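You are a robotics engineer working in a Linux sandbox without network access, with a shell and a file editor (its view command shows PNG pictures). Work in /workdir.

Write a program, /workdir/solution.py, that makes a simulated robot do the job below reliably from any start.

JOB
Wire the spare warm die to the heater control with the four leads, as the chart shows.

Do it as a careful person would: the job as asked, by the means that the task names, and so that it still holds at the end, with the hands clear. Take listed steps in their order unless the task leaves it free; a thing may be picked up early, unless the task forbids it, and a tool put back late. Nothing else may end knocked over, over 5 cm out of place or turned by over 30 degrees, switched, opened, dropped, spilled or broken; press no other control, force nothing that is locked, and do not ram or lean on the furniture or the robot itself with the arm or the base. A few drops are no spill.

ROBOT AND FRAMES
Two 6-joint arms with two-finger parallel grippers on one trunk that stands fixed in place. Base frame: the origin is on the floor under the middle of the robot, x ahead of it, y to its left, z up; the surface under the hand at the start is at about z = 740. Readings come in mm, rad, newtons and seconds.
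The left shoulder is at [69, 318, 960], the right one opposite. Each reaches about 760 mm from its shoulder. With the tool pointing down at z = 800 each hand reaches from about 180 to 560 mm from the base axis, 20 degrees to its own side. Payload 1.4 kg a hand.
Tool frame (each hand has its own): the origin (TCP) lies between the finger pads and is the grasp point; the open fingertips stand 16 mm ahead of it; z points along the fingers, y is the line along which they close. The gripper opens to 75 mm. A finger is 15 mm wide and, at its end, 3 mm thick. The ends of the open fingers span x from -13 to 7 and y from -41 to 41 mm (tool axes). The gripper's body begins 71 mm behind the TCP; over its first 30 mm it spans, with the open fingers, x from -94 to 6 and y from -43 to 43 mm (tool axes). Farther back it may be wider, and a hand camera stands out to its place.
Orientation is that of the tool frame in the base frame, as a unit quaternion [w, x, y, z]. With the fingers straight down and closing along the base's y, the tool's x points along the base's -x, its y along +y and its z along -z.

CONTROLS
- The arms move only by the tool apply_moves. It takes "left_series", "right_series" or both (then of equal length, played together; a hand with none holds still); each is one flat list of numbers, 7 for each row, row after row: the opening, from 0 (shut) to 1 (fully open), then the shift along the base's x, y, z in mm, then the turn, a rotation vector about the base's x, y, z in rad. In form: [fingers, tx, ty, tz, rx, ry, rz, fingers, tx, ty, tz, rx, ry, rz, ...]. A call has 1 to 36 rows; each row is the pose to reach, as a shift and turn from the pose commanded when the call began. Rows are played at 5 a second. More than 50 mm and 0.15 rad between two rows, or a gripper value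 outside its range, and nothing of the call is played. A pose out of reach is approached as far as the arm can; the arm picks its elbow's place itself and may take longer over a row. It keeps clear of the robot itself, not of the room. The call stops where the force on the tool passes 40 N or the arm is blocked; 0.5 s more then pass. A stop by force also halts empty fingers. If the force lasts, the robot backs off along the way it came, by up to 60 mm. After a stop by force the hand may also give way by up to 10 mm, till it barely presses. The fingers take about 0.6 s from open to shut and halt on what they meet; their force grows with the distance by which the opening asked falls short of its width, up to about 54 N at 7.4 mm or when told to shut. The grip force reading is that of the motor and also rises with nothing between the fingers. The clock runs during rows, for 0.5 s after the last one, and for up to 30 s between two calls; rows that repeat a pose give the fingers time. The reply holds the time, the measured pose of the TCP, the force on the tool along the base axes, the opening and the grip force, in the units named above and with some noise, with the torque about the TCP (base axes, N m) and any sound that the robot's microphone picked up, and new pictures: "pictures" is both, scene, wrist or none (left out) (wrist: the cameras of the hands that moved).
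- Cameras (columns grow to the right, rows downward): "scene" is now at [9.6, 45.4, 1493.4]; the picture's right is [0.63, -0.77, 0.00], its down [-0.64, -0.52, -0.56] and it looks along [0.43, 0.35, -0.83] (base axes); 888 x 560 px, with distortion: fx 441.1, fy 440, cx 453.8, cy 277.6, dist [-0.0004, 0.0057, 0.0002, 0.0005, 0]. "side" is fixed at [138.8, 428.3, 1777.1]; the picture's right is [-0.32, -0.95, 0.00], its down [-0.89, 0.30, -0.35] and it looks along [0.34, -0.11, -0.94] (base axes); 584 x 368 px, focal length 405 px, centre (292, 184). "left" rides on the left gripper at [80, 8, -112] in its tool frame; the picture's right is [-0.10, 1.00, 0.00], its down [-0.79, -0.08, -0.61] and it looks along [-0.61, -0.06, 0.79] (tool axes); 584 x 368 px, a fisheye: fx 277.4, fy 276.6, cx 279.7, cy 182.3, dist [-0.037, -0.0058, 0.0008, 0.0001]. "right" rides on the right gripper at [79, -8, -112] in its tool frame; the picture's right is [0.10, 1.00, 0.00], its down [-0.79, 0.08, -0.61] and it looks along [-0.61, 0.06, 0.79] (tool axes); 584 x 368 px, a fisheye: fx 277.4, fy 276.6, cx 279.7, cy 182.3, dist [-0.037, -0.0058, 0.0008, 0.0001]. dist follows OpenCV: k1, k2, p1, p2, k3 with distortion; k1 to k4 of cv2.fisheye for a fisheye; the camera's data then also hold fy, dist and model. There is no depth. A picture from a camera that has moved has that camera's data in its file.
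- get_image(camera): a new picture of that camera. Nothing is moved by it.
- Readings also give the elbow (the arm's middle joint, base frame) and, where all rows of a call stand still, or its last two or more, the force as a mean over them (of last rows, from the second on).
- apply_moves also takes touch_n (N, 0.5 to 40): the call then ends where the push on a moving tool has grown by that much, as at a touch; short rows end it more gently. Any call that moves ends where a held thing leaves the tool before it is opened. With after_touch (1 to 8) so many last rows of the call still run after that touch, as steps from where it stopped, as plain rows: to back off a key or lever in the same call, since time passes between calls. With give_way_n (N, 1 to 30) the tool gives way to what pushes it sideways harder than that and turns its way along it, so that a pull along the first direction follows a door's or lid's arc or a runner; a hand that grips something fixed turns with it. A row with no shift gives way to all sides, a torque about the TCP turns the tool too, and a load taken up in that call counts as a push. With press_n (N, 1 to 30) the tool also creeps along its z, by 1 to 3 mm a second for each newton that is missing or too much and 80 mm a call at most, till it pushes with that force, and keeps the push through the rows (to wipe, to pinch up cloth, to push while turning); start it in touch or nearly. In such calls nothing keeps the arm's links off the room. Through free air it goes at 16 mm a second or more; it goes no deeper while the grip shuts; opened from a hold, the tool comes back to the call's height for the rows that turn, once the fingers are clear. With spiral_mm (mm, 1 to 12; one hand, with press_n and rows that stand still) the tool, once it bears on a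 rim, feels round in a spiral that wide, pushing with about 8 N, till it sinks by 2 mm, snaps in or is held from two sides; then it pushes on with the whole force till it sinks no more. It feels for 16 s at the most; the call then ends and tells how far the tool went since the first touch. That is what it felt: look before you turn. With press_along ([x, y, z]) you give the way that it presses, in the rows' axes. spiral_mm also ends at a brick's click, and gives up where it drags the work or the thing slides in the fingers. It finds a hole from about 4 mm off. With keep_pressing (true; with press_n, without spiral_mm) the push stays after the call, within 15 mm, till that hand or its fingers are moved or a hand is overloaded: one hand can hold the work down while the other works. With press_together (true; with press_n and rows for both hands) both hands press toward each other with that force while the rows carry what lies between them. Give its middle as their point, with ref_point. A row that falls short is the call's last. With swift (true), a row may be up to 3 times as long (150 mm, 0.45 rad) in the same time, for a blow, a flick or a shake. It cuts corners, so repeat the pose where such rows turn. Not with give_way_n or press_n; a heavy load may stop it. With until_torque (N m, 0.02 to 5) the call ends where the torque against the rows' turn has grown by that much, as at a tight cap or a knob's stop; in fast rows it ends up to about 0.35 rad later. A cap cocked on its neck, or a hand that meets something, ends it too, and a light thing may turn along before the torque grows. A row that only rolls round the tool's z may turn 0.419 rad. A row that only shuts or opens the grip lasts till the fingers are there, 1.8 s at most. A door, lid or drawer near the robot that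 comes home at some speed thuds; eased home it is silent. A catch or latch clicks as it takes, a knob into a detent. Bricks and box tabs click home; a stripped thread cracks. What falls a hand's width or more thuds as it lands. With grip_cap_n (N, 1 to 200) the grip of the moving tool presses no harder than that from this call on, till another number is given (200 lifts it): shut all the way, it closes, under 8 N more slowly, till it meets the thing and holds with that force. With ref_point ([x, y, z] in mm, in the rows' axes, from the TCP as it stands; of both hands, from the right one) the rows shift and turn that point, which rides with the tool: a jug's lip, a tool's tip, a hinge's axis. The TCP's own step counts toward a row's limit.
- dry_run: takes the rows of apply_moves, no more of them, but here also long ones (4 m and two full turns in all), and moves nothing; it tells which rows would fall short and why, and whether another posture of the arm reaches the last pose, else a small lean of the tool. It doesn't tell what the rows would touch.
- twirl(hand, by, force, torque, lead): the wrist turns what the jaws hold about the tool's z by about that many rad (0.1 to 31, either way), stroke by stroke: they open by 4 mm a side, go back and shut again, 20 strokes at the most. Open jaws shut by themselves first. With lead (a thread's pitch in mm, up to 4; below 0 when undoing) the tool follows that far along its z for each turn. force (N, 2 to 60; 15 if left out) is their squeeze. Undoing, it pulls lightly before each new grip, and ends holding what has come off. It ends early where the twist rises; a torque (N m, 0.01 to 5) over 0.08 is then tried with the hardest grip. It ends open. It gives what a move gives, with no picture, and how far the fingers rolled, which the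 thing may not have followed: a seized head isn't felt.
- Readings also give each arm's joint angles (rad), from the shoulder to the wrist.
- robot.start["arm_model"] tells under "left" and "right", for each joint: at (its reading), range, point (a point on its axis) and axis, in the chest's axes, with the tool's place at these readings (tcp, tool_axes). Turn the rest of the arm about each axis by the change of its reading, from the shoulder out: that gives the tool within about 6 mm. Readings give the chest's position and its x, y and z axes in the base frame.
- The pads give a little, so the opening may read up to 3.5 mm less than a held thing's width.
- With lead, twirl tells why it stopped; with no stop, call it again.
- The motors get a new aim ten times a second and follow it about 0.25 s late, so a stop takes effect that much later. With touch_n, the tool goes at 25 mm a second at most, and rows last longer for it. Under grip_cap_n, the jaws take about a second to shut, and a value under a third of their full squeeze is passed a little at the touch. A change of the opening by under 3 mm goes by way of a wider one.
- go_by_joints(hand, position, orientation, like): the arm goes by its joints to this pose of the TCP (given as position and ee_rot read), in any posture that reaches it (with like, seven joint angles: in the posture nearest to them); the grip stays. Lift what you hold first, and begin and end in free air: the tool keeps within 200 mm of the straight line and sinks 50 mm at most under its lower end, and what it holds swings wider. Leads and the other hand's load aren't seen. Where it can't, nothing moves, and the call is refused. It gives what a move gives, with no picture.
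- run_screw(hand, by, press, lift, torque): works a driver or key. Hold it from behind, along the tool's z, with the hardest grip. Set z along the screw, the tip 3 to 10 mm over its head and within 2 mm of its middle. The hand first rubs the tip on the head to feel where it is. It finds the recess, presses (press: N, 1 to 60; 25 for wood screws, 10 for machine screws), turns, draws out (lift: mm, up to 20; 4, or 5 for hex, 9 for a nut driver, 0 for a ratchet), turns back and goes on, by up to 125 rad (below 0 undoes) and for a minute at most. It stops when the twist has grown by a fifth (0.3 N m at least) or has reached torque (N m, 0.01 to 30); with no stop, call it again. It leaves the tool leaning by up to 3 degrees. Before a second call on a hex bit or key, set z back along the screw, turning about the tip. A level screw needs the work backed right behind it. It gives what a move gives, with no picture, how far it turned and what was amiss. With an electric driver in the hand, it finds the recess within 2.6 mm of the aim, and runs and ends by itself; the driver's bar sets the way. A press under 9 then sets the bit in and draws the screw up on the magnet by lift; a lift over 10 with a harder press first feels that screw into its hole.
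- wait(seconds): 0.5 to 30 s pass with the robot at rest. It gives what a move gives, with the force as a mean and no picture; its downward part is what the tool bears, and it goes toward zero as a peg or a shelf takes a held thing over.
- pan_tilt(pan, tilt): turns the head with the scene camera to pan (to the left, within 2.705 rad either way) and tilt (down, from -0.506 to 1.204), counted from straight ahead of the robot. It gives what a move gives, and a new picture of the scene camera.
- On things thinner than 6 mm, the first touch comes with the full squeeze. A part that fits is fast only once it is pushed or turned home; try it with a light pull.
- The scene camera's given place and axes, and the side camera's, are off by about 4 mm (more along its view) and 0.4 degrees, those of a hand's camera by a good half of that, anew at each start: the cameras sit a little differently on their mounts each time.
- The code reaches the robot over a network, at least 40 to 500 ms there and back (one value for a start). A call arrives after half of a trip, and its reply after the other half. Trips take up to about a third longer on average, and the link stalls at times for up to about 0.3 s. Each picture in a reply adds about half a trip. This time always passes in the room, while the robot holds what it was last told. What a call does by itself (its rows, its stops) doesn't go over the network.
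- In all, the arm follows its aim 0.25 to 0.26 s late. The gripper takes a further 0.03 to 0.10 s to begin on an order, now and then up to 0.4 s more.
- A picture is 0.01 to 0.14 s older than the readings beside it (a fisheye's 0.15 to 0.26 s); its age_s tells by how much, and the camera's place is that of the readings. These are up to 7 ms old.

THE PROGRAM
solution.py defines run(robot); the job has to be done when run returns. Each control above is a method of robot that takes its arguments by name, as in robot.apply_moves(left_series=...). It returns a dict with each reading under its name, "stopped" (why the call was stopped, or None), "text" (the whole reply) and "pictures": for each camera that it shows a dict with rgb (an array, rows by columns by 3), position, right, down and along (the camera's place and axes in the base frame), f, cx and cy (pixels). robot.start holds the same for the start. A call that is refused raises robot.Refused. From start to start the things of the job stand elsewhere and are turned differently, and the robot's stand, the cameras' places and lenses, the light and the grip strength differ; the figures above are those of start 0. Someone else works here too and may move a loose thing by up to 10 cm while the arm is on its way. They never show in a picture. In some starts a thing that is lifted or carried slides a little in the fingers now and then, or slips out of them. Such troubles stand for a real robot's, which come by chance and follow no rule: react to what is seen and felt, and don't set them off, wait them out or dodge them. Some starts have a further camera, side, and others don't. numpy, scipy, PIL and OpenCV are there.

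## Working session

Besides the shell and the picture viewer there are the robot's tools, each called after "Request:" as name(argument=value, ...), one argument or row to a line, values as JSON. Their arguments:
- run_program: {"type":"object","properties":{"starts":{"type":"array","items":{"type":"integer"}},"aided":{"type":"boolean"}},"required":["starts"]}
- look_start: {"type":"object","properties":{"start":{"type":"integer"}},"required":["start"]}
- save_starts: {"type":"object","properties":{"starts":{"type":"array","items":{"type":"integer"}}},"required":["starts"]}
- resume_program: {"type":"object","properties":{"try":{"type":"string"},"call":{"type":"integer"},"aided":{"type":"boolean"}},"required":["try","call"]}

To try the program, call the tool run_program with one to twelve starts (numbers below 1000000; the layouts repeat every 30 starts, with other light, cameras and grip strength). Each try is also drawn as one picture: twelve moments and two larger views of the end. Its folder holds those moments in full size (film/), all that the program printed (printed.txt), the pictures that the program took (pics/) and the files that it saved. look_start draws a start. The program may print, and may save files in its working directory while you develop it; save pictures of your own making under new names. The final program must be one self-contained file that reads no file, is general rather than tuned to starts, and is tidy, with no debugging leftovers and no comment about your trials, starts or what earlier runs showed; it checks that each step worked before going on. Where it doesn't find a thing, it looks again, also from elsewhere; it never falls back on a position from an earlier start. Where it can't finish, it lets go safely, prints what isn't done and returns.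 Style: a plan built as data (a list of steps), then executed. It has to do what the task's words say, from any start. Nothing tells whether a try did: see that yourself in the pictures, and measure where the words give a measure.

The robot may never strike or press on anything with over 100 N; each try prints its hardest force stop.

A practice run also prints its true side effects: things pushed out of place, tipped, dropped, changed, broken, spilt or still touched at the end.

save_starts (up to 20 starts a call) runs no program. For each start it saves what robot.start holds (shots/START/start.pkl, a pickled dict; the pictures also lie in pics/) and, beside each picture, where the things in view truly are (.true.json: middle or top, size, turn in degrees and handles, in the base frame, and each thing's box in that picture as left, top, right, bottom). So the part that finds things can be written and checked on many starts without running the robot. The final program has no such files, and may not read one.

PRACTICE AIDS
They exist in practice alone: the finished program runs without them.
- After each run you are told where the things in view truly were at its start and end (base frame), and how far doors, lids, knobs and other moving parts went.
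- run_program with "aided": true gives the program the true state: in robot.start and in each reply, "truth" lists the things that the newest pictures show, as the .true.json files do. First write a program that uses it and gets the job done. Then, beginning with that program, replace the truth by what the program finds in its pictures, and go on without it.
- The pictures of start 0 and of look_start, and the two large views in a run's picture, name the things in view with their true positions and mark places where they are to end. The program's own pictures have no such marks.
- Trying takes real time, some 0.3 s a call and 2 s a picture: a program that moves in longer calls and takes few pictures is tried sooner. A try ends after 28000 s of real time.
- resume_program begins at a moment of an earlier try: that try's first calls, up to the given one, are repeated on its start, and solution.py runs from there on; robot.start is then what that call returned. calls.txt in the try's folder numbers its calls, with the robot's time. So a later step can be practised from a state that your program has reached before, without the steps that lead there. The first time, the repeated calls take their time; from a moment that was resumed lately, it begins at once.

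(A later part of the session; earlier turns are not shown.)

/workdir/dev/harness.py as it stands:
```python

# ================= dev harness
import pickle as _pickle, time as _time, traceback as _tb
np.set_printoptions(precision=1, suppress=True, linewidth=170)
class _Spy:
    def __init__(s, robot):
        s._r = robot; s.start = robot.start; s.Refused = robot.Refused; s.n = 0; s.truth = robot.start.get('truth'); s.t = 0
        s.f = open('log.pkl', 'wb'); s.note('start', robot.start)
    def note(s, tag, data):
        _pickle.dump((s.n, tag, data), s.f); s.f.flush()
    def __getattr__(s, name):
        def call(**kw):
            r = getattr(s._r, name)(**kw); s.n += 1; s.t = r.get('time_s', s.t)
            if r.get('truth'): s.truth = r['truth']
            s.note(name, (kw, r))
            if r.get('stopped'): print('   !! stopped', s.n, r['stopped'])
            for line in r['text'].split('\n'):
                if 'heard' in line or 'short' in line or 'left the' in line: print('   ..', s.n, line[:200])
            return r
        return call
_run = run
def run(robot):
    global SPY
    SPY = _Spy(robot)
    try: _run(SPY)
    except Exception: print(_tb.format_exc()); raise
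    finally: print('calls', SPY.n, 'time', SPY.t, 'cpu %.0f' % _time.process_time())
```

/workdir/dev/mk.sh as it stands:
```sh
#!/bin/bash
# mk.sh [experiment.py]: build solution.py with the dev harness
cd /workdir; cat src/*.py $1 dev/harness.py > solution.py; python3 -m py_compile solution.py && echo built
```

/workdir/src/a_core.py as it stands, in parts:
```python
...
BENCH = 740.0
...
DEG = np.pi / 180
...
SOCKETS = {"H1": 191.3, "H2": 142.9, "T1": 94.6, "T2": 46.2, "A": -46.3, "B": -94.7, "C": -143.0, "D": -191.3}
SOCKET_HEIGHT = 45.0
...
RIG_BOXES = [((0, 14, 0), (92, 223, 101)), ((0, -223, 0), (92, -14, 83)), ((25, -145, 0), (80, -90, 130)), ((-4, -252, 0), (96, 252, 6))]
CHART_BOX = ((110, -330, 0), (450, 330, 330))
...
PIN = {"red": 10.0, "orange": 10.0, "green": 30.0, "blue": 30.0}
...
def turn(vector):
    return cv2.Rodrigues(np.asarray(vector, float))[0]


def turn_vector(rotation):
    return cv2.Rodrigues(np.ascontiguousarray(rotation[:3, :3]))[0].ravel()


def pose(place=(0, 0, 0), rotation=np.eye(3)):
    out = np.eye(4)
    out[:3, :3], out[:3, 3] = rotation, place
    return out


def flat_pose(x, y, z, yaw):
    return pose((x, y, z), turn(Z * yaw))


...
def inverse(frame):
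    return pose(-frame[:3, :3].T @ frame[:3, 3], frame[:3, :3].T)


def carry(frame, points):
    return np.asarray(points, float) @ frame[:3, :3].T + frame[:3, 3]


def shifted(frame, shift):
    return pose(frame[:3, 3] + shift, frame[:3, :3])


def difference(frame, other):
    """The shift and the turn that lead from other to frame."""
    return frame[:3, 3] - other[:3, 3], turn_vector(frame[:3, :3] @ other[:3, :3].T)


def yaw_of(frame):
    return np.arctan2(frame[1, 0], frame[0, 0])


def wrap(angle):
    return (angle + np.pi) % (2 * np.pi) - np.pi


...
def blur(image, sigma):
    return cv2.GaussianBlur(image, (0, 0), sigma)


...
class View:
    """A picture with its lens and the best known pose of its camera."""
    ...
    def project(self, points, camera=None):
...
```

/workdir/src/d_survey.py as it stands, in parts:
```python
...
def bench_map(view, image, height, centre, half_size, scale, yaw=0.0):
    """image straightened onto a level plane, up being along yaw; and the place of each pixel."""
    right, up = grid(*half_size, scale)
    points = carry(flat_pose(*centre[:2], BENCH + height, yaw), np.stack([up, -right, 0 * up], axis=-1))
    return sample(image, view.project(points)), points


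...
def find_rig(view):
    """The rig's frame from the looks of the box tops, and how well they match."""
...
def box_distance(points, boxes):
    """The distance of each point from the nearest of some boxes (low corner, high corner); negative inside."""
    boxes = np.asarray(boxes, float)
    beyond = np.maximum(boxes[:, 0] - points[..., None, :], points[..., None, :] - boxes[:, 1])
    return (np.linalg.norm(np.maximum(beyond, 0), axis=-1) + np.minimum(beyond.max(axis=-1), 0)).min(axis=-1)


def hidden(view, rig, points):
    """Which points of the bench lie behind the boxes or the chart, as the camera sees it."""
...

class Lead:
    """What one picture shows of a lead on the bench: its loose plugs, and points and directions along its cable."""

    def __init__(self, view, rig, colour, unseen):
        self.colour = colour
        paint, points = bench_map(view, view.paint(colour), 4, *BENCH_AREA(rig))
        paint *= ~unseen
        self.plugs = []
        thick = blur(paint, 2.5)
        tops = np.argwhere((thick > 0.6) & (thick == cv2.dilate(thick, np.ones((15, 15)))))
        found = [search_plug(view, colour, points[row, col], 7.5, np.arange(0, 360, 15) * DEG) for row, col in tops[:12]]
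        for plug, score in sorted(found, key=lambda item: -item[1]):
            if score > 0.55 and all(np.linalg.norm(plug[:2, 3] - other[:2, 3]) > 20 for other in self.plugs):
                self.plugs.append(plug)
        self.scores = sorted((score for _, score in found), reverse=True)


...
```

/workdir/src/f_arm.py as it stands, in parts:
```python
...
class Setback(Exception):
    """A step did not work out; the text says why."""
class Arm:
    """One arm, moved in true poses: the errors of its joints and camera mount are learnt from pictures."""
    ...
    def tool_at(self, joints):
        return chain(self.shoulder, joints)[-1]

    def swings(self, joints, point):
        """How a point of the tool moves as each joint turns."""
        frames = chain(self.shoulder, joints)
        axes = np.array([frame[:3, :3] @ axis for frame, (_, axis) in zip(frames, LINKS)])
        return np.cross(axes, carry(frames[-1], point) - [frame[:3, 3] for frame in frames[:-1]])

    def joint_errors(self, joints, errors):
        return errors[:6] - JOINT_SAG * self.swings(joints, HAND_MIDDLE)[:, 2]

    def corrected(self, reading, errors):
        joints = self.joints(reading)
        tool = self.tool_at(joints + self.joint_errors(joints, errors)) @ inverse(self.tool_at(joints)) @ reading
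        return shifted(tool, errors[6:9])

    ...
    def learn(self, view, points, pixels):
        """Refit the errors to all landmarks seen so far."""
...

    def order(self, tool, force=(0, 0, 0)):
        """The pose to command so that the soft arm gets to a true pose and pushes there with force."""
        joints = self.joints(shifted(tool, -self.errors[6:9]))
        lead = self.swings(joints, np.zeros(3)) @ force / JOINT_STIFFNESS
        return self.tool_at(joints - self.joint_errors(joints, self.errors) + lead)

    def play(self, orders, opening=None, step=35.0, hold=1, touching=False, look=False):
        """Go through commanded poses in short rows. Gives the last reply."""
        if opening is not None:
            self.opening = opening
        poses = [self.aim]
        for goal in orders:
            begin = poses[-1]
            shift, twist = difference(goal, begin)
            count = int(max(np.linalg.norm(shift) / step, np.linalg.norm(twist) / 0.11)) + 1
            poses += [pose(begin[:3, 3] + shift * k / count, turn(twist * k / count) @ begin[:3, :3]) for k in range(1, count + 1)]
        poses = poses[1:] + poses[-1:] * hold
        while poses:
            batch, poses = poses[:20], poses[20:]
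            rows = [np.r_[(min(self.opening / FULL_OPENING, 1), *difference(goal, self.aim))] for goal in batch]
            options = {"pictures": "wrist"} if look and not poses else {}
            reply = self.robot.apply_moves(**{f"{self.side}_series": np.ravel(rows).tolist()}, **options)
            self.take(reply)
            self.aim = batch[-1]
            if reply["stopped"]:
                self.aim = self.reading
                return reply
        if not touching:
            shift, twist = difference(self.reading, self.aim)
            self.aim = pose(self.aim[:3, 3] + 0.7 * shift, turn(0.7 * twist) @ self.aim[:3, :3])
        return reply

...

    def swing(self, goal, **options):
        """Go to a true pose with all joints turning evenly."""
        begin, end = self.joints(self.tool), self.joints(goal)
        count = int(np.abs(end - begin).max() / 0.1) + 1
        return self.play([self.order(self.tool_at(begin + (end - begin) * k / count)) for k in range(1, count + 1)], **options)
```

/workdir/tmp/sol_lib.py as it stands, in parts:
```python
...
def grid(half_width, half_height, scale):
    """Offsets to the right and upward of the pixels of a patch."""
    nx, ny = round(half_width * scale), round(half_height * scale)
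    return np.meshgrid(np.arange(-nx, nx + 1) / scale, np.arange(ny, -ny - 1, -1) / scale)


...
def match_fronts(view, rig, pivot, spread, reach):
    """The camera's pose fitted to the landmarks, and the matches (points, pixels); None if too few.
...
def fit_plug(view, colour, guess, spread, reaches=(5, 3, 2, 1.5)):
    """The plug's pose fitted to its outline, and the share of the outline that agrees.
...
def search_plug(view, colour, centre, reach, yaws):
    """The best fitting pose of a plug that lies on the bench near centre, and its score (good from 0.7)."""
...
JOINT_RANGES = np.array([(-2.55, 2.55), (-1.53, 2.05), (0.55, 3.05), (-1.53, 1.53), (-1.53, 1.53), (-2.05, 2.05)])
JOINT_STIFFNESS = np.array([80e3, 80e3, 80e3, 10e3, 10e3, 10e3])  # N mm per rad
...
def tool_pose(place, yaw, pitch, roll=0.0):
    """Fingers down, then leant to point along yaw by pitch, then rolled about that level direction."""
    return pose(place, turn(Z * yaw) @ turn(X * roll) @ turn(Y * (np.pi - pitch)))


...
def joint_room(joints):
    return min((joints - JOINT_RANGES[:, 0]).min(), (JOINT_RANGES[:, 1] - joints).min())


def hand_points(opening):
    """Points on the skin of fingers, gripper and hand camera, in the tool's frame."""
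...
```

View /workdir/tmp/a.png

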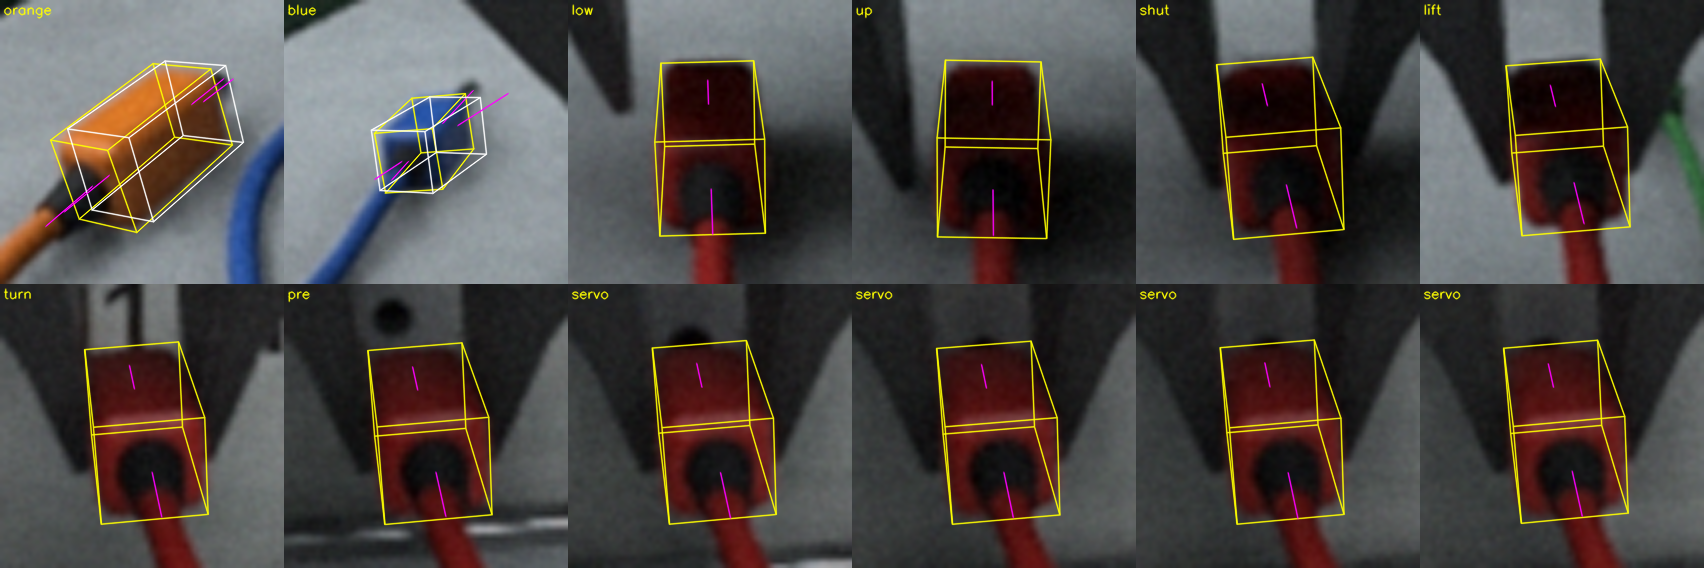

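```bash
cd /workdir && python3 - <<'E'
s=open('/workdir/src/d_survey.py').read()
a=s.index("class Lead:")
s=s[:a]+'''def cable_points(paint, points, scale, spacing):
    """Places along the middle of the cable in a straightened map, and the cable's yaw at each."""
    smooth, radius = blur(paint, 1.5 * scale), round(9 * scale)
    free = np.pad(np.ones((len(paint) - 2 * radius, paint.shape[1] - 2 * radius), np.uint8), radius)
    rows, cols = np.nonzero(smooth > 0.3)
    disc = np.hypot(*grid(radius, radius, 1)) <= radius
    found = []
    for index in np.argsort(-smooth[rows, cols]):
        row, col = rows[index], cols[index]
        if free[row, col]:
            cv2.circle(free, (int(col), int(row)), round(spacing * scale), 0, -1)
            window = np.s_[row - radius:row + radius + 1, col - radius:col + radius + 1]
            near, weights = points[window][disc][:, :2], paint[window][disc] ** 2 + 1e-6
            spreads, axes = np.linalg.eigh(np.cov(near.T, aweights=weights))
            if spreads[0] < 0.4 * spreads[1]:
                across = axes[:, 0] @ (np.average(near, axis=0, weights=weights) - points[row, col, :2])
                found.append((*(points[row, col, :2] + across * axes[:, 0]), np.arctan2(axes[1, 1], axes[0, 1])))
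    return np.reshape(found, (-1, 3))


class Lead:
    """What a picture shows of a lead on the bench: its loose plugs, and (x, y, yaw) along its cable."""

    def __init__(self, view, colour, paint, points, scale):
        thick = blur(paint, 5 * scale)
        tops = np.argwhere((thick > 0.55) & (thick == cv2.dilate(thick, np.ones((round(30 * scale),) * 2))))
        found = [search_plug(view, colour, points[row, col], 7.5, np.arange(0, 360, 15) * DEG) for row, col in tops[:12]]
        self.plugs = []
        for plug, score in sorted(found, key=lambda item: -item[1]):
            if score > 0.65 and all(np.linalg.norm(plug[:2, 3] - other[:2, 3]) > 20 for other in self.plugs):
                self.plugs.append(plug)
        self.cable = cable_points(paint, points, scale, 9)
        for plug in self.plugs:
            self.cable = self.cable[np.linalg.norm(self.cable[:, :2] - plug[:2, 3], axis=1) > 24]


def find_leads(view, rig):
    scale, leads = 0.5, {}
    area = carry(rig, (-45, 0, 0)), (585, 275), scale, yaw_of(rig)
    _, points = bench_map(view, view.grey, 4, *area)
    seen = ~hidden(view, rig, points)
    for colour in PIN:
        leads[colour] = Lead(view, colour, bench_map(view, view.paint(colour), 4, *area)[0] * seen, points, scale)
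    return leads


'''
open('/workdir/src/d_survey.py','w').write(s)
E
cat > src/g_cell.py <<'E'
# ---------------------------------------------------------------- the workplace

ROBOT_BOXES = [((-200, -415, 700), (152, 415, 852)), ((10, 250, 850), (110, 350, 1010)), ((10, -350, 850), (110, -250, 1010))]
PLUG_PITCH = 37 * DEG
PLUG_AHEAD = 9.0  # a gripped plug's middle lies this far ahead of the TCP


class Grip:
    """A way to take a plug, or the cable, from the bench. The target's x is the way the hand leans."""

    def __init__(self, colour, target, pitch, roll, on_plug, backward=False):
        self.colour, self.target, self.pitch, self.roll = colour, target, pitch, roll
        self.on_plug, self.backward = on_plug, backward
        self.opening = 28.0 if on_plug else 18.0

    def tool(self, lift=0.0):
        tool = tool_pose((0, 0, 0), yaw_of(self.target), self.pitch, self.roll)
        ahead = PLUG_AHEAD if self.on_plug else 12 * np.sin(self.pitch)
        up = self.target[:3, :3] @ turn(X * self.roll) @ Z
        tool[:3, 3] = np.r_[self.target[:2, 3], BENCH + (7 if self.on_plug else 2.5)] - ahead * self.target[:3, 0]
        lowest = carry(tool, hand_points(self.opening)[:4])[:, 2].min()
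        return shifted(tool, up * (BENCH - lowest) / up[2] + Z * lift)


class Cell:
    """The working arm and what it knows of the bench."""

    def __init__(self, robot):
        self.robot = robot
        self.arms = [Arm(robot, side) for side in ("left", "right")]
        self.arm = self.arms[0]
        self.rig, self.leads, self.seated = None, {}, {}

    def clearance(self, tool, opening, load=np.zeros((0, 3))):
        """The least distance of the hand, and of points that it carries, from the rig, the chart and the robot."""
        points = carry(tool, np.vstack([hand_points(opening), load]))
        plugs = [((-55, SOCKETS[name] - 9, 20), (0, SOCKETS[name] + 9, SOCKET_HEIGHT + 9)) for name in self.seated]
        return min(box_distance(carry(inverse(self.rig), points), RIG_BOXES + [CHART_BOX] + plugs).min(), box_distance(points, ROBOT_BOXES).min())

    def within_reach(self, tool, room=0.1):
        return joint_room(self.arm.read_joints(tool)) > room

    def rest_pose(self, arm, azimuth=1.9):
        return arm.tool_at(np.array([azimuth * np.sign(arm.shoulder[1]), -0.25, 1.85, 1.3, 0, 0]))

    def travel(self, goal, load=np.zeros((0, 3)), height=95.0, **options):
        """Go to goal: up, across with the joints turning evenly, and down."""
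        arm, routes = self.arm, []
        opening = max(arm.width, options.get("opening", 0))
        for lift in (0, 30, 70, 120, 180):
            ends = [shifted(end, Z * max(0, BENCH + height + lift - end[2, 3])) for end in (arm.tool, goal)]
            route = arm.sweep(*ends)
            margin = min(min(self.clearance(tool, opening, load), tool[2, 3] - BENCH - height + 30) for tool in route)
            routes.append((min(margin, 15) - lift / 100, route))
            if margin >= 15:
                break
        reply = arm.play([arm.order(tool) for tool in max(routes, key=lambda item: item[0])[1] + [goal]], **options)
        if reply["stopped"] or np.linalg.norm(arm.tool[:3, 3] - goal[:3, 3]) > 15:
            raise Setback("the arm did not get where it was sent")
        return reply

    def park(self):
        self.travel(self.rest_pose(self.arm), height=150)

    def survey(self):
        self.park()
        self.leads = find_leads(View(self.robot.get_image(camera="scene")["pictures"]["scene"]), self.rig)

    def find_bench(self):
        for arm in self.arms:
            arm.play([arm.order(tool) for tool in arm.sweep(shifted(arm.tool, Z * max(0, 990 - arm.tool[2, 3])), self.rest_pose(arm))], opening=20)
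        aim = np.array([500.0, 250.0, BENCH])
        for _ in range(2):
            view = View(self.robot.pan_tilt(pan=float(np.arctan2(aim[1], aim[0])), tilt=0.95)["pictures"]["scene"])
            self.rig, match = find_rig(view)
            aim = carry(self.rig, (-60, 0, 0))
        print("rig", self.rig[:2, 3], yaw_of(self.rig) / DEG, match)
        SPY.note("rig", self.rig)

    def calibrate(self):
        """Look at the fronts from several poses to learn the arm's errors."""
        arm = self.arm
        stands = [(-120, -60, 130, 0, 30, 0), (-90, -150, 90, 0, 38, 15), (-110, 60, 90, -70, 35, 0), (-90, 110, 80, 0, 38, -15),
                  (-190, 0, 110, 0, 15, 0), (-110, -80, 90, 70, 35, 0), (-170, -120, 90, 45, 20, 20), (-170, 60, 90, -45, 20, -20),
                  (-80, 0, 80, 0, 38, 0), (-150, -200, 90, 20, 40, 0)]
        for *place, yaw, pitch, roll in stands:
            tool = self.rig @ tool_pose(place, yaw * DEG, pitch * DEG, roll * DEG)
            if self.within_reach(tool) and self.clearance(tool, 20) > 35:
                view = arm.view(self.travel(tool, look=True, height=110))
                known = len(arm.sightings) > 1
                match = match_fronts(view, self.rig, arm.tool[:3, 3], (5, 1.5 * DEG) if known else (15, 4 * DEG), 12 if known else 36)
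                if match:
                    print("  calib", len(match[1]), np.abs(view.project(match[1]) - match[2]).mean())
                    arm.learn(view, *match[1:])
        print("errors", arm.errors[:6] / DEG, arm.errors[6:12], arm.errors[12:] / DEG)
        if len(arm.sightings) < 3:
            raise Setback("the sockets were not seen by the hand's camera")

    # ------------------------------------------------------------ picking up

    def find_target(self, view, grip, reach):
        """The grip's target as this picture shows it."""
        place, yaw = grip.target[:3, 3], yaw_of(grip.target)
        if grip.on_plug:
            flip = np.pi * grip.backward
            plug, score = search_plug(view, grip.colour, place, reach, yaw + flip + np.arange(-30, 31, 10) * DEG)
            plug, share = fit_plug(view, grip.colour, plug, np.r_[4, 3, 0.7, 2 * DEG, 2 * DEG, 6 * DEG])
            print("     seen", plug[:3, 3] - place, wrap(yaw_of(plug) + flip - yaw) / DEG, round(score, 2), round(share, 2))
            if score > 0.55 and share > 0.4:
                return flat_pose(*plug[:3, 3], yaw_of(plug) + flip)
        else:
            paint, points = bench_map(view, view.paint(grip.colour), 2.5, place, (reach + 12, reach + 12), 1, yaw)
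            cable = cable_points(paint, points, 1, 3)
            if len(cable):
                x, y, along = cable[np.linalg.norm(cable[:, :2] - place[:2], axis=1).argmin()]
                print("     seen", x - place[0], y - place[1], wrap(2 * (along - yaw)) / 2 / DEG)
                return flat_pose(x, y, BENCH + 2.5, yaw + wrap(2 * (along - yaw)) / 2)
        raise Setback(f"the {grip.colour} lead is not where it was")

    def take(self, grip):
        """Close the fingers on the grip's target."""
        arm = self.arm
        reply = self.travel(grip.tool(45), opening=grip.opening, look=True)
        grip.target = self.find_target(arm.view(reply), grip, 20)
        reply = arm.settle(grip.tool(19), 2.0, look=True)
        grip.target = self.find_target(arm.view(reply), grip, 8)
        arm.settle(grip.tool(16 if grip.on_plug else 8), 1.2)
        arm.play([arm.order(grip.tool(-1), -Z * 2)], step=8, touching=True)
        print("     down", carry(inverse(grip.tool()), arm.tool[:3, 3]) @ (inverse(grip.target) @ grip.tool())[:3, :3].T)
        reply = arm.play([arm.aim], opening=0, hold=4, touching=True, look=True)
        print("     shut", arm.width)
        return arm.view(reply)


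E
python3 - <<'E'
s=open('/workdir/src/f_arm.py').read()
a=s.index("    def swing(self")
s=s[:a]+'''    def sweep(self, begin, end):
        """Poses from about begin to about end, with all joints turning evenly and within their ranges."""
        first, last = (np.clip(self.read_joints(tool), *(JOINT_RANGES + (0.06, -0.06)).T) for tool in (begin, end))
        count = int(np.abs(last - first).max() / 0.1) + 2
        return [self.corrected(self.tool_at(joints), self.errors) for joints in np.linspace(first, last, count)]

    def settle(self, goal, tolerance, look=False, tries=4):
        """Go straight to a true pose, and correct until it is met."""
        for _ in range(tries):
            reply = self.play([self.order(goal)], step=15, look=look)
            if look or np.linalg.norm(self.tool[:3, 3] - goal[:3, 3]) < tolerance:
                break
        return reply


'''
a=s.index("    def order("); b=s.index("    def play(")
s=s[:a]+'''    def read_joints(self, tool):
        """The joints' readings at a true pose."""
        joints = self.joints(shifted(tool, -self.errors[6:9]))
        return joints - self.joint_errors(joints, self.errors)

    def order(self, tool, force=(0, 0, 0)):
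        """The pose to command so that the soft arm gets to a true pose and pushes there with force."""
        joints = self.read_joints(tool)
        return self.tool_at(joints + self.swings(joints, np.zeros(3)) @ force / JOINT_STIFFNESS)

'''+s[b:]
open('/workdir/src/f_arm.py','w').write(s)
E
cat > dev/x2.py <<'E'
def tplug(colour,near):
    t=[t for t in SPY.truth if t['name']==colour+' plug']
    if not t: return None
    t=min(t,key=lambda t:np.linalg.norm(np.array(t['centre'])-near)); return t['centre'],t['tilt']
def run(robot):
    c=Cell(robot); c.find_bench(); c.calibrate(); c.survey(); arm=c.arm
    SPY.note('state',(c.rig,arm.errors,arm.aim))
    for colour,socket,side in (('blue','T2',1),('blue','B',-1)):
        plug=max(c.leads[colour].plugs,key=lambda p:side*p[1,3])
        g=Grip(colour,plug,PLUG_PITCH,0,True); v=c.take(g)
        T=arm.tool; guess=T@pose((inverse(T)@g.target)[:3,3]*[1,0,1],turn(Y*(np.pi-PLUG_PITCH)).T)
        P,sh=fit_plug(v,colour,guess,np.r_[4,2,.7,.5*DEG,.7*DEG,.5*DEG]); held=inverse(T)@P
        print('held',P[:3,3],held[:3,3],sh,tplug(colour,P[:3,3]))
        seat=lambda d:c.rig@pose((d-PIN[colour]-14,SOCKETS[socket],45))
        r=c.travel(seat(-20)@inverse(held),look=True); trim=np.eye(4)
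        for d in (-12,-5):
            v=arm.view(r); m=match_fronts(v,c.rig,arm.tool[:3,3],(2,.3*DEG),5); trim=m[0]@inverse(v.pose)
            F,sh=fit_plug(v,colour,arm.tool@held,np.r_[4,2,2,.5*DEG,2*DEG,.5*DEG]); D=inverse(arm.tool@held)@F
            print('  trim',carry(trim,arm.tool[:3,3])-arm.tool[:3,3],turn_vector(trim)/DEG,len(m[1]),'refit',D[:3,3],turn_vector(D)/DEG,sh,'est',carry(trim@arm.tool@held,[9,0,0]),tplug(colour,F[:3,3]))
            r=arm.settle(inverse(trim)@seat(d)@inverse(held),1,look=d==-12)
        tip=lambda:carry(inverse(seat(0))@trim@arm.tool@held,[14+PIN[colour],0,0])-[14+PIN[colour],0,0]
        goal=lambda d:inverse(trim)@seat(d)@inverse(held)
        print('  tip',tip()); f=0
        for i in range(16):
            before=tip()[0]; d=min(before+8,PIN[colour]+2)
            r=arm.play([arm.order(goal(d),c.rig[:3,0]*f)],step=6,touching=True,look=i in(0,2))
            print('   push',f,tip(),difference(arm.tool,goal(d))[1]/DEG,r['left_contact_force'],tplug(colour,arm.tool[:3,3]))
            if 'snap' in r['text'] or f>14: break
            if tip()[0]-before<2: f+=2.5
        d=tip()[0]
        for f in (0,-5,0):
            r=arm.play([arm.order(goal(d),c.rig[:3,0]*f)],step=12,touching=True); print('   pull',f,tip(),tplug(colour,arm.tool[:3,3]))
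        arm.play([arm.aim],opening=28,hold=2); arm.play([arm.order(arm.tool@pose((0,0,-35)))],look=True); c.seated[socket]=colour
        c.survey()
    # cable handling
    for colour,s,side in (('red',60,1),('orange',150,-1)):
        L=c.leads[colour]; plug=max(L.plugs,key=lambda p:side*p[1,3]); i=np.abs(np.linalg.norm(L.cable[:,:2]-plug[:2,3],axis=1)-s).argmin(); x,y,a=L.cable[i]
        a=yaw_of(plug)+wrap(2*(a-yaw_of(plug)))/2
        g=Grip(colour,flat_pose(x,y,742.5,a),20*DEG,0,False); c.take(g)
        arm.play([arm.order(g.tool(50))],look=True); robot.get_image(camera='scene')
        g.target=flat_pose(x,y,742.5,0); arm.play([arm.order(t) for t in arm.sweep(arm.tool,g.tool(50))],look=True); robot.get_image(camera='scene')
        g.target=flat_pose(x-40,y,742.5,0); arm.play([arm.order(g.tool(2))],look=True)
        arm.play([arm.aim],opening=20,hold=2); arm.play([arm.order(g.tool(40))],look=True); c.survey()
    T=tool_pose((330,300,900),0,35*DEG); c.travel(T)
    for z in (770,793,805,815,825,835):
        lo,hi=260,340
        for k in range(5):
            x=(lo+hi)/2; g=tool_pose((x,250,z),0,35*DEG); t=robot._r.dry_run(left_series=np.r_[(.2,*difference(g,arm.aim))].tolist())['text']
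            if 'short' in t: lo=x
            else: hi=x
        print('platform',z,hi)
E
dev/mk.sh dev/x2.py
```

```text
built
```

Request:
run_program(
  starts=[13],
  aided=true,
)

```text
start 13: the program crashed; ended at 93 s after 31 calls; force stops 0; side effects: hl blue lead a is still touched; picture: runs/013_start13/film.png
truly, at the start (base frame, mm): red lead middle [437.0, 281.0, 743.0]; red plug middle [438.0, 521.0, 747.0], turned 128.0 degrees; red plug middle [438.0, 41.0, 747.0], turned -137.0 degrees; orange lead middle [314.0, 273.0, 743.0]; orange plug middle [338.0, 511.0, 747.0], turned 111.0 degrees; orange plug middle [291.0, 34.0, 747.0], turned -135.0 degrees; green lead middle [494.0, 444.0, 743.0]; green plug middle [472.0, 693.0, 747.0], turned 83.0 degrees; green plug middle [515.0, 195.0, 747.0], turned -80.0 degrees; blue lead middle [370.0, 368.0, 743.0]; blue plug middle [355.0, 618.0, 747.0], turned 71.0 degrees; blue plug middle [383.0, 119.0, 747.0], turned -68.0 degrees
truly, at the end (base frame, mm): red lead middle [437.0, 281.0, 743.0]; red plug middle [438.0, 521.0, 747.0], turned 128.0 degrees; red plug middle [438.0, 41.0, 747.0], turned -137.0 degrees; orange lead middle [297.0, 273.0, 743.0]; orange plug middle [337.0, 509.0, 747.0], turned -119.0 degrees; orange plug middle [291.0, 34.0, 747.0], turned -155.0 degrees; green lead middle [494.0, 444.0, 743.0]; green plug middle [472.0, 693.0, 747.0], turned 83.0 degrees; green plug middle [515.0, 195.0, 747.0], turned -80.0 degrees; blue lead middle [353.0, 289.0, 752.0]; blue plug middle [484.0, 380.0, 786.0], turned 174.0 degrees; blue plug middle [396.0, 74.0, 747.0], turned -80.0 degrees; wiring chart middle [773.0, 296.0, 903.0], turned -98.0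 degrees
rig [545.5 340.6] 0.0 0.77158374
  calib 21 12.31671207949132
  calib 20 0.5031212031320234
  calib 12 1.2382969172834624
  calib 17 1.6426160371822547
  calib 9 0.525535063633626
  calib 12 1.1570174071359485
  calib 8 0.4927107860517346
  calib 15 0.9569076628077937
  calib 20 0.576114095279241
  calib 19 0.25121580254156284
errors [-0.1 -0.   0.5 -1.5 -0.4 -2.8] [ 3.4 11.9  8.6 -0.3  0.2 -2. ] [-0.2  0.1  0.1]
     seen [1.8 4.3 0.3] 1.2512651393355338 1.27 1.0
     seen [-0.7  0.9  0.2] -0.05443251053728395 1.05 1.0
     down [-1.4  0.6  4.3]
     shut 13.1
held [358.7 624.  749.2] [ 0.9 -1.2 13.8] 0.8571428571428571 ([355.0, 618.0, 747.0], 90)
Traceback (most recent call last):
  File "solution.py", line 879, in run
    try: _run(SPY)
         ~~~~^^^^^
  File "solution.py", line 820, in run
    v=arm.view(r); m=match_fronts(v,c.rig,arm.tool[:3,3],(2,.3*DEG),5); trim=m[0]@inverse(v.pose)
                                                                             ~^^^
TypeError: 'NoneType' object is not subscriptable

calls 31 time 92.5 cpu 7
Traceback (most recent call last):
  File "solution.py", line 879, in run
    try: _run(SPY)
         ~~~~^^^^^
  File "solution.py", line 820, in run
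    v=arm.view(r); m=match_fronts(v,c.rig,arm.tool[:3,3],(2,.3*DEG),5); trim=m[0]@inverse(v.pose)
                                                                             ~^^^
TypeError: 'NoneType' object is not subscriptable
```

```bash
cd /workdir && d=$(ls -d runs/* | tail -1); echo $d; head -c 5000 $d/printed.txt; ls $d/pics/*.png | xargs -n1 basename | tr '\n' ' '
```

```text
runs/013_start13
rig [545.5 340.6] 0.0 0.77158374
  calib 21 12.31671207949132
  calib 20 0.5031212031320234
  calib 12 1.2382969172834624
  calib 17 1.6426160371822547
  calib 9 0.525535063633626
  calib 12 1.1570174071359485
  calib 8 0.4927107860517346
  calib 15 0.9569076628077937
  calib 20 0.576114095279241
  calib 19 0.25121580254156284
errors [-0.1 -0.   0.5 -1.5 -0.4 -2.8] [ 3.4 11.9  8.6 -0.3  0.2 -2. ] [-0.2  0.1  0.1]
     seen [1.8 4.3 0.3] 1.2512651393355338 1.27 1.0
     seen [-0.7  0.9  0.2] -0.05443251053728395 1.05 1.0
     down [-1.4  0.6  4.3]
     shut 13.1
held [358.7 624.  749.2] [ 0.9 -1.2 13.8] 0.8571428571428571 ([355.0, 618.0, 747.0], 90)
Traceback (most recent call last):
  File "solution.py", line 879, in run
    try: _run(SPY)
         ~~~~^^^^^
  File "solution.py", line 820, in run
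    v=arm.view(r); m=match_fronts(v,c.rig,arm.tool[:3,3],(2,.3*DEG),5); trim=m[0]@inverse(v.pose)
                                                                             ~^^^
TypeError: 'NoneType' object is not subscriptable

calls 31 time 92.5 cpu 7
Traceback (most recent call last):
  File "solution.py", line 879, in run
    try: _run(SPY)
         ~~~~^^^^^
  File "solution.py", line 820, in run
    v=arm.view(r); m=match_fronts(v,c.rig,arm.tool[:3,3],(2,.3*DEG),5); trim=m[0]@inverse(v.pose)
                                                                             ~^^^
TypeError: 'NoneType' object is not subscriptable
000_left.png 000_right.png 000_scene.png 000_side.png 007_scene.png 008_scene.png 011_left.png 012_left.png 015_left.png 016_left.png 018_left.png 019_left.png 021_left.png 024_left.png 025_left.png 027_left.png 031_scene.png 034_left.png 035_left.png 040_left.png 043_left.png 
```

```bash
cd /workdir; ls; ls src dev runs; wc -l src/*.py dev/*.py; cat src/a_core.py
```

```text
__pycache__
dev
pics
runs
shots
solution.py
src
start0
tmp
dev:
e1.py
e2.py
e3.py
e4.py
e5.py
harness.py
lib0.py
lib1.py
mk.sh
tools.py
x1.py
x2.py

runs:
002_start1
004_start2
005_start13
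006_start13
007_start13
008_start13
009_start13
010_start13
012_start15
012_start29
012_start5
013_start13

src:
a_core.py
b_fronts.py
c_plugs.py
d_survey.py
e_kin.py
f_arm.py
g_cell.py
  172 src/a_core.py
  120 src/b_fronts.py
   92 src/c_plugs.py
  109 src/d_survey.py
   56 src/e_kin.py
  120 src/f_arm.py
  134 src/g_cell.py
   16 dev/e1.py
   13 dev/e2.py
   25 dev/e3.py
   13 dev/e4.py
   27 dev/e5.py
   27 dev/harness.py
   26 dev/lib0.py
   38 dev/lib1.py
   51 dev/tools.py
   28 dev/x1.py
   51 dev/x2.py
 1118 total
"""Wire the spare warm die to the heater control with four leads, as the chart shows.

Lengths are in mm, poses are 4 x 4 matrices. The rig's frame lies on the bench midway between
the two box fronts, x into the boxes, y to the left. A plug's frame lies in the middle of its
body, x along the pin.
"""
import itertools

import cv2
import numpy as np
from scipy.optimize import least_squares
from scipy.spatial.transform import Rotation

BENCH = 740.0
X, Y, Z = np.eye(3)
DEG = np.pi / 180

# The parts.
SOCKETS = {"H1": 191.3, "H2": 142.9, "T1": 94.6, "T2": 46.2, "A": -46.3, "B": -94.7, "C": -143.0, "D": -191.3}
SOCKET_HEIGHT = 45.0
BOX_SIZE = (92.0, 208.0)
BOX_MIDDLE = 118.5
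BOX_HEIGHTS = {1: 101.0, -1: 83.0}  # the heater on the left, the die holder on the right
RIG_BOXES = [((0, 14, 0), (92, 223, 101)), ((0, -223, 0), (92, -14, 83)), ((25, -145, 0), (80, -90, 130)), ((-4, -252, 0), (96, 252, 6))]
CHART_BOX = ((110, -330, 0), (450, 330, 330))
BODY = np.array([14.0, 7.0, 7.0])
ROUNDING = 2.0
BOOT = 12.0
PIN = {"red": 10.0, "orange": 10.0, "green": 30.0, "blue": 30.0}
HUES = {"red": (-28, 13), "orange": (15, 68), "green": (85, 165), "blue": (188, 252)}
VIVID = {"red": 0.36, "orange": 0.36, "green": 0.2, "blue": 0.3}  # chroma over brightness that is surely a lead


# ---------------------------------------------------------------- geometry

def turn(vector):
    return cv2.Rodrigues(np.asarray(vector, float))[0]


def turn_vector(rotation):
    return cv2.Rodrigues(np.ascontiguousarray(rotation[:3, :3]))[0].ravel()


def pose(place=(0, 0, 0), rotation=np.eye(3)):
    out = np.eye(4)
    out[:3, :3], out[:3, 3] = rotation, place
    return out


def flat_pose(x, y, z, yaw):
    return pose((x, y, z), turn(Z * yaw))


def small_pose(step):
    return pose(step[:3], turn(step[3:6]))


def inverse(frame):
    return pose(-frame[:3, :3].T @ frame[:3, 3], frame[:3, :3].T)


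def carry(frame, points):
    return np.asarray(points, float) @ frame[:3, :3].T + frame[:3, 3]


def shifted(frame, shift):
    return pose(frame[:3, 3] + shift, frame[:3, :3])


def difference(frame, other):
    """The shift and the turn that lead from other to frame."""
    return frame[:3, 3] - other[:3, 3], turn_vector(frame[:3, :3] @ other[:3, :3].T)


def yaw_of(frame):
    return np.arctan2(frame[1, 0], frame[0, 0])


def wrap(angle):
    return (angle + np.pi) % (2 * np.pi) - np.pi


def ramp(value, low, high):
    return np.clip((value - low) / (high - low), 0, 1)


def blur(image, sigma):
    return cv2.GaussianBlur(image, (0, 0), sigma)


def sample(image, pixels):
    pixels = np.asarray(pixels, np.float32)
    return cv2.remap(image, pixels[..., 0], pixels[..., 1], cv2.INTER_LINEAR)


def likeness(image, look, noise=3.0):
    """Normalised correlation of look at each place in image; plain areas score low."""
    look = (look - look.mean()) / (look.std() * look.size)
    rows, cols = np.array(image.shape) - look.shape + 1
    mean, square = (cv2.blur(power, look.shape[::-1], anchor=(0, 0))[:rows, :cols] for power in (image, image * image))
    return cv2.matchTemplate(image, look, cv2.TM_CCORR) / np.sqrt(np.maximum(square - mean * mean, 0) + noise ** 2)


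def robust_fit(residuals, spread, start=0.0):
    """Parameters that minimise residuals (in sigmas), held near zero by their prior spread."""
    spread = np.asarray(spread, float)

    def cost(scaled):
        r = residuals(scaled * spread)
        return np.r_[np.sign(r) * np.sqrt(4 * np.log1p(r * r / 4)), scaled]

    return least_squares(cost, start / spread, method="lm", xtol=1e-5, ftol=1e-5).x * spread


class View:
    """A picture with its lens and the best known pose of its camera."""

    def __init__(self, picture):
        self.rgb = picture["rgb"]
        self.focal = np.array([picture["f"], picture.get("fy", picture["f"])])
        self.centre = np.array([picture["cx"], picture["cy"]])
        self.dist = np.array(picture.get("dist", np.zeros(5)), float)
        self.fisheye = picture.get("model") == "fisheye"
        axes = np.column_stack([picture[key] for key in ("right", "down", "along")])
        self.pose = pose(picture["position"], turn(turn_vector(axes)))
        self.grey = self.rgb.astype(np.float32).mean(axis=2)
        self._colour, self._paints = None, {}

    def project(self, points, camera=None):
        local = carry(inverse(self.pose if camera is None else camera), points)
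        k = self.dist
        if self.fisheye:
            radius = np.maximum(np.hypot(local[..., 0], local[..., 1]), 1e-9)
            angle = np.minimum(np.arctan2(radius, local[..., 2]), 1.7)
            a2 = angle * angle
            plane = local[..., :2] * (angle * (1 + a2 * (k[0] + a2 * (k[1] + a2 * (k[2] + a2 * k[3])))) / radius)[..., None]
        else:
            x, y = (np.clip(local[..., i] / np.maximum(local[..., 2], 1), -2, 2) for i in (0, 1))
            r2 = x * x + y * y
            gain = 1 + r2 * (k[0] + r2 * (k[1] + r2 * k[4]))
            plane = np.stack([x * gain + 2 * k[2] * x * y + k[3] * (r2 + 2 * x * x),
                              y * gain + 2 * k[3] * x * y + k[2] * (r2 + 2 * y * y)], axis=-1)
        return plane * self.focal + self.centre

    def colour(self):
        """Hue, chroma and brightness, with the colour cast taken out."""
        if self._colour is None:
            rgb = blur(self.rgb.astype(np.float32), 0.5)
            top, low = rgb.max(axis=2), rgb.min(axis=2)
            neutral = (top > 70) & (top < 245) & (top - low < 0.27 * top)
            cast = np.median(rgb[neutral] / top[neutral][:, None], axis=0) if neutral.sum() > 200 else np.ones(3)
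            rgb = np.minimum(rgb * (cast.max() / cast), 255).astype(np.float32)
            a = rgb[..., 0] - (rgb[..., 1] + rgb[..., 2]) / 2
            b = (rgb[..., 1] - rgb[..., 2]) * 0.866
            self._colour = np.arctan2(b, a) / DEG, np.hypot(a, b), rgb.max(axis=2)
        return self._colour

    def tint(self, colour):
        """Chroma where the hue is that of this lead, else zero."""
        hue, chroma, _ = self.colour()
        low, high = HUES[colour]
        off = np.abs((hue - (low + high) / 2 + 180) % 360 - 180)
        return (chroma * ramp((high - low) / 2 - off, -2, 3)).astype(np.float32)

    def paint(self, colour):
        """How surely (0 to 1) each pixel shows this lead."""
        if colour not in self._paints:
            share = self.tint(colour) / (np.minimum(self.colour()[2], 170) + 18)
            self._paints[colour] = ramp(share / VIVID[colour], 0.36, 1).astype(np.float32)
        return self._paints[colour]
```

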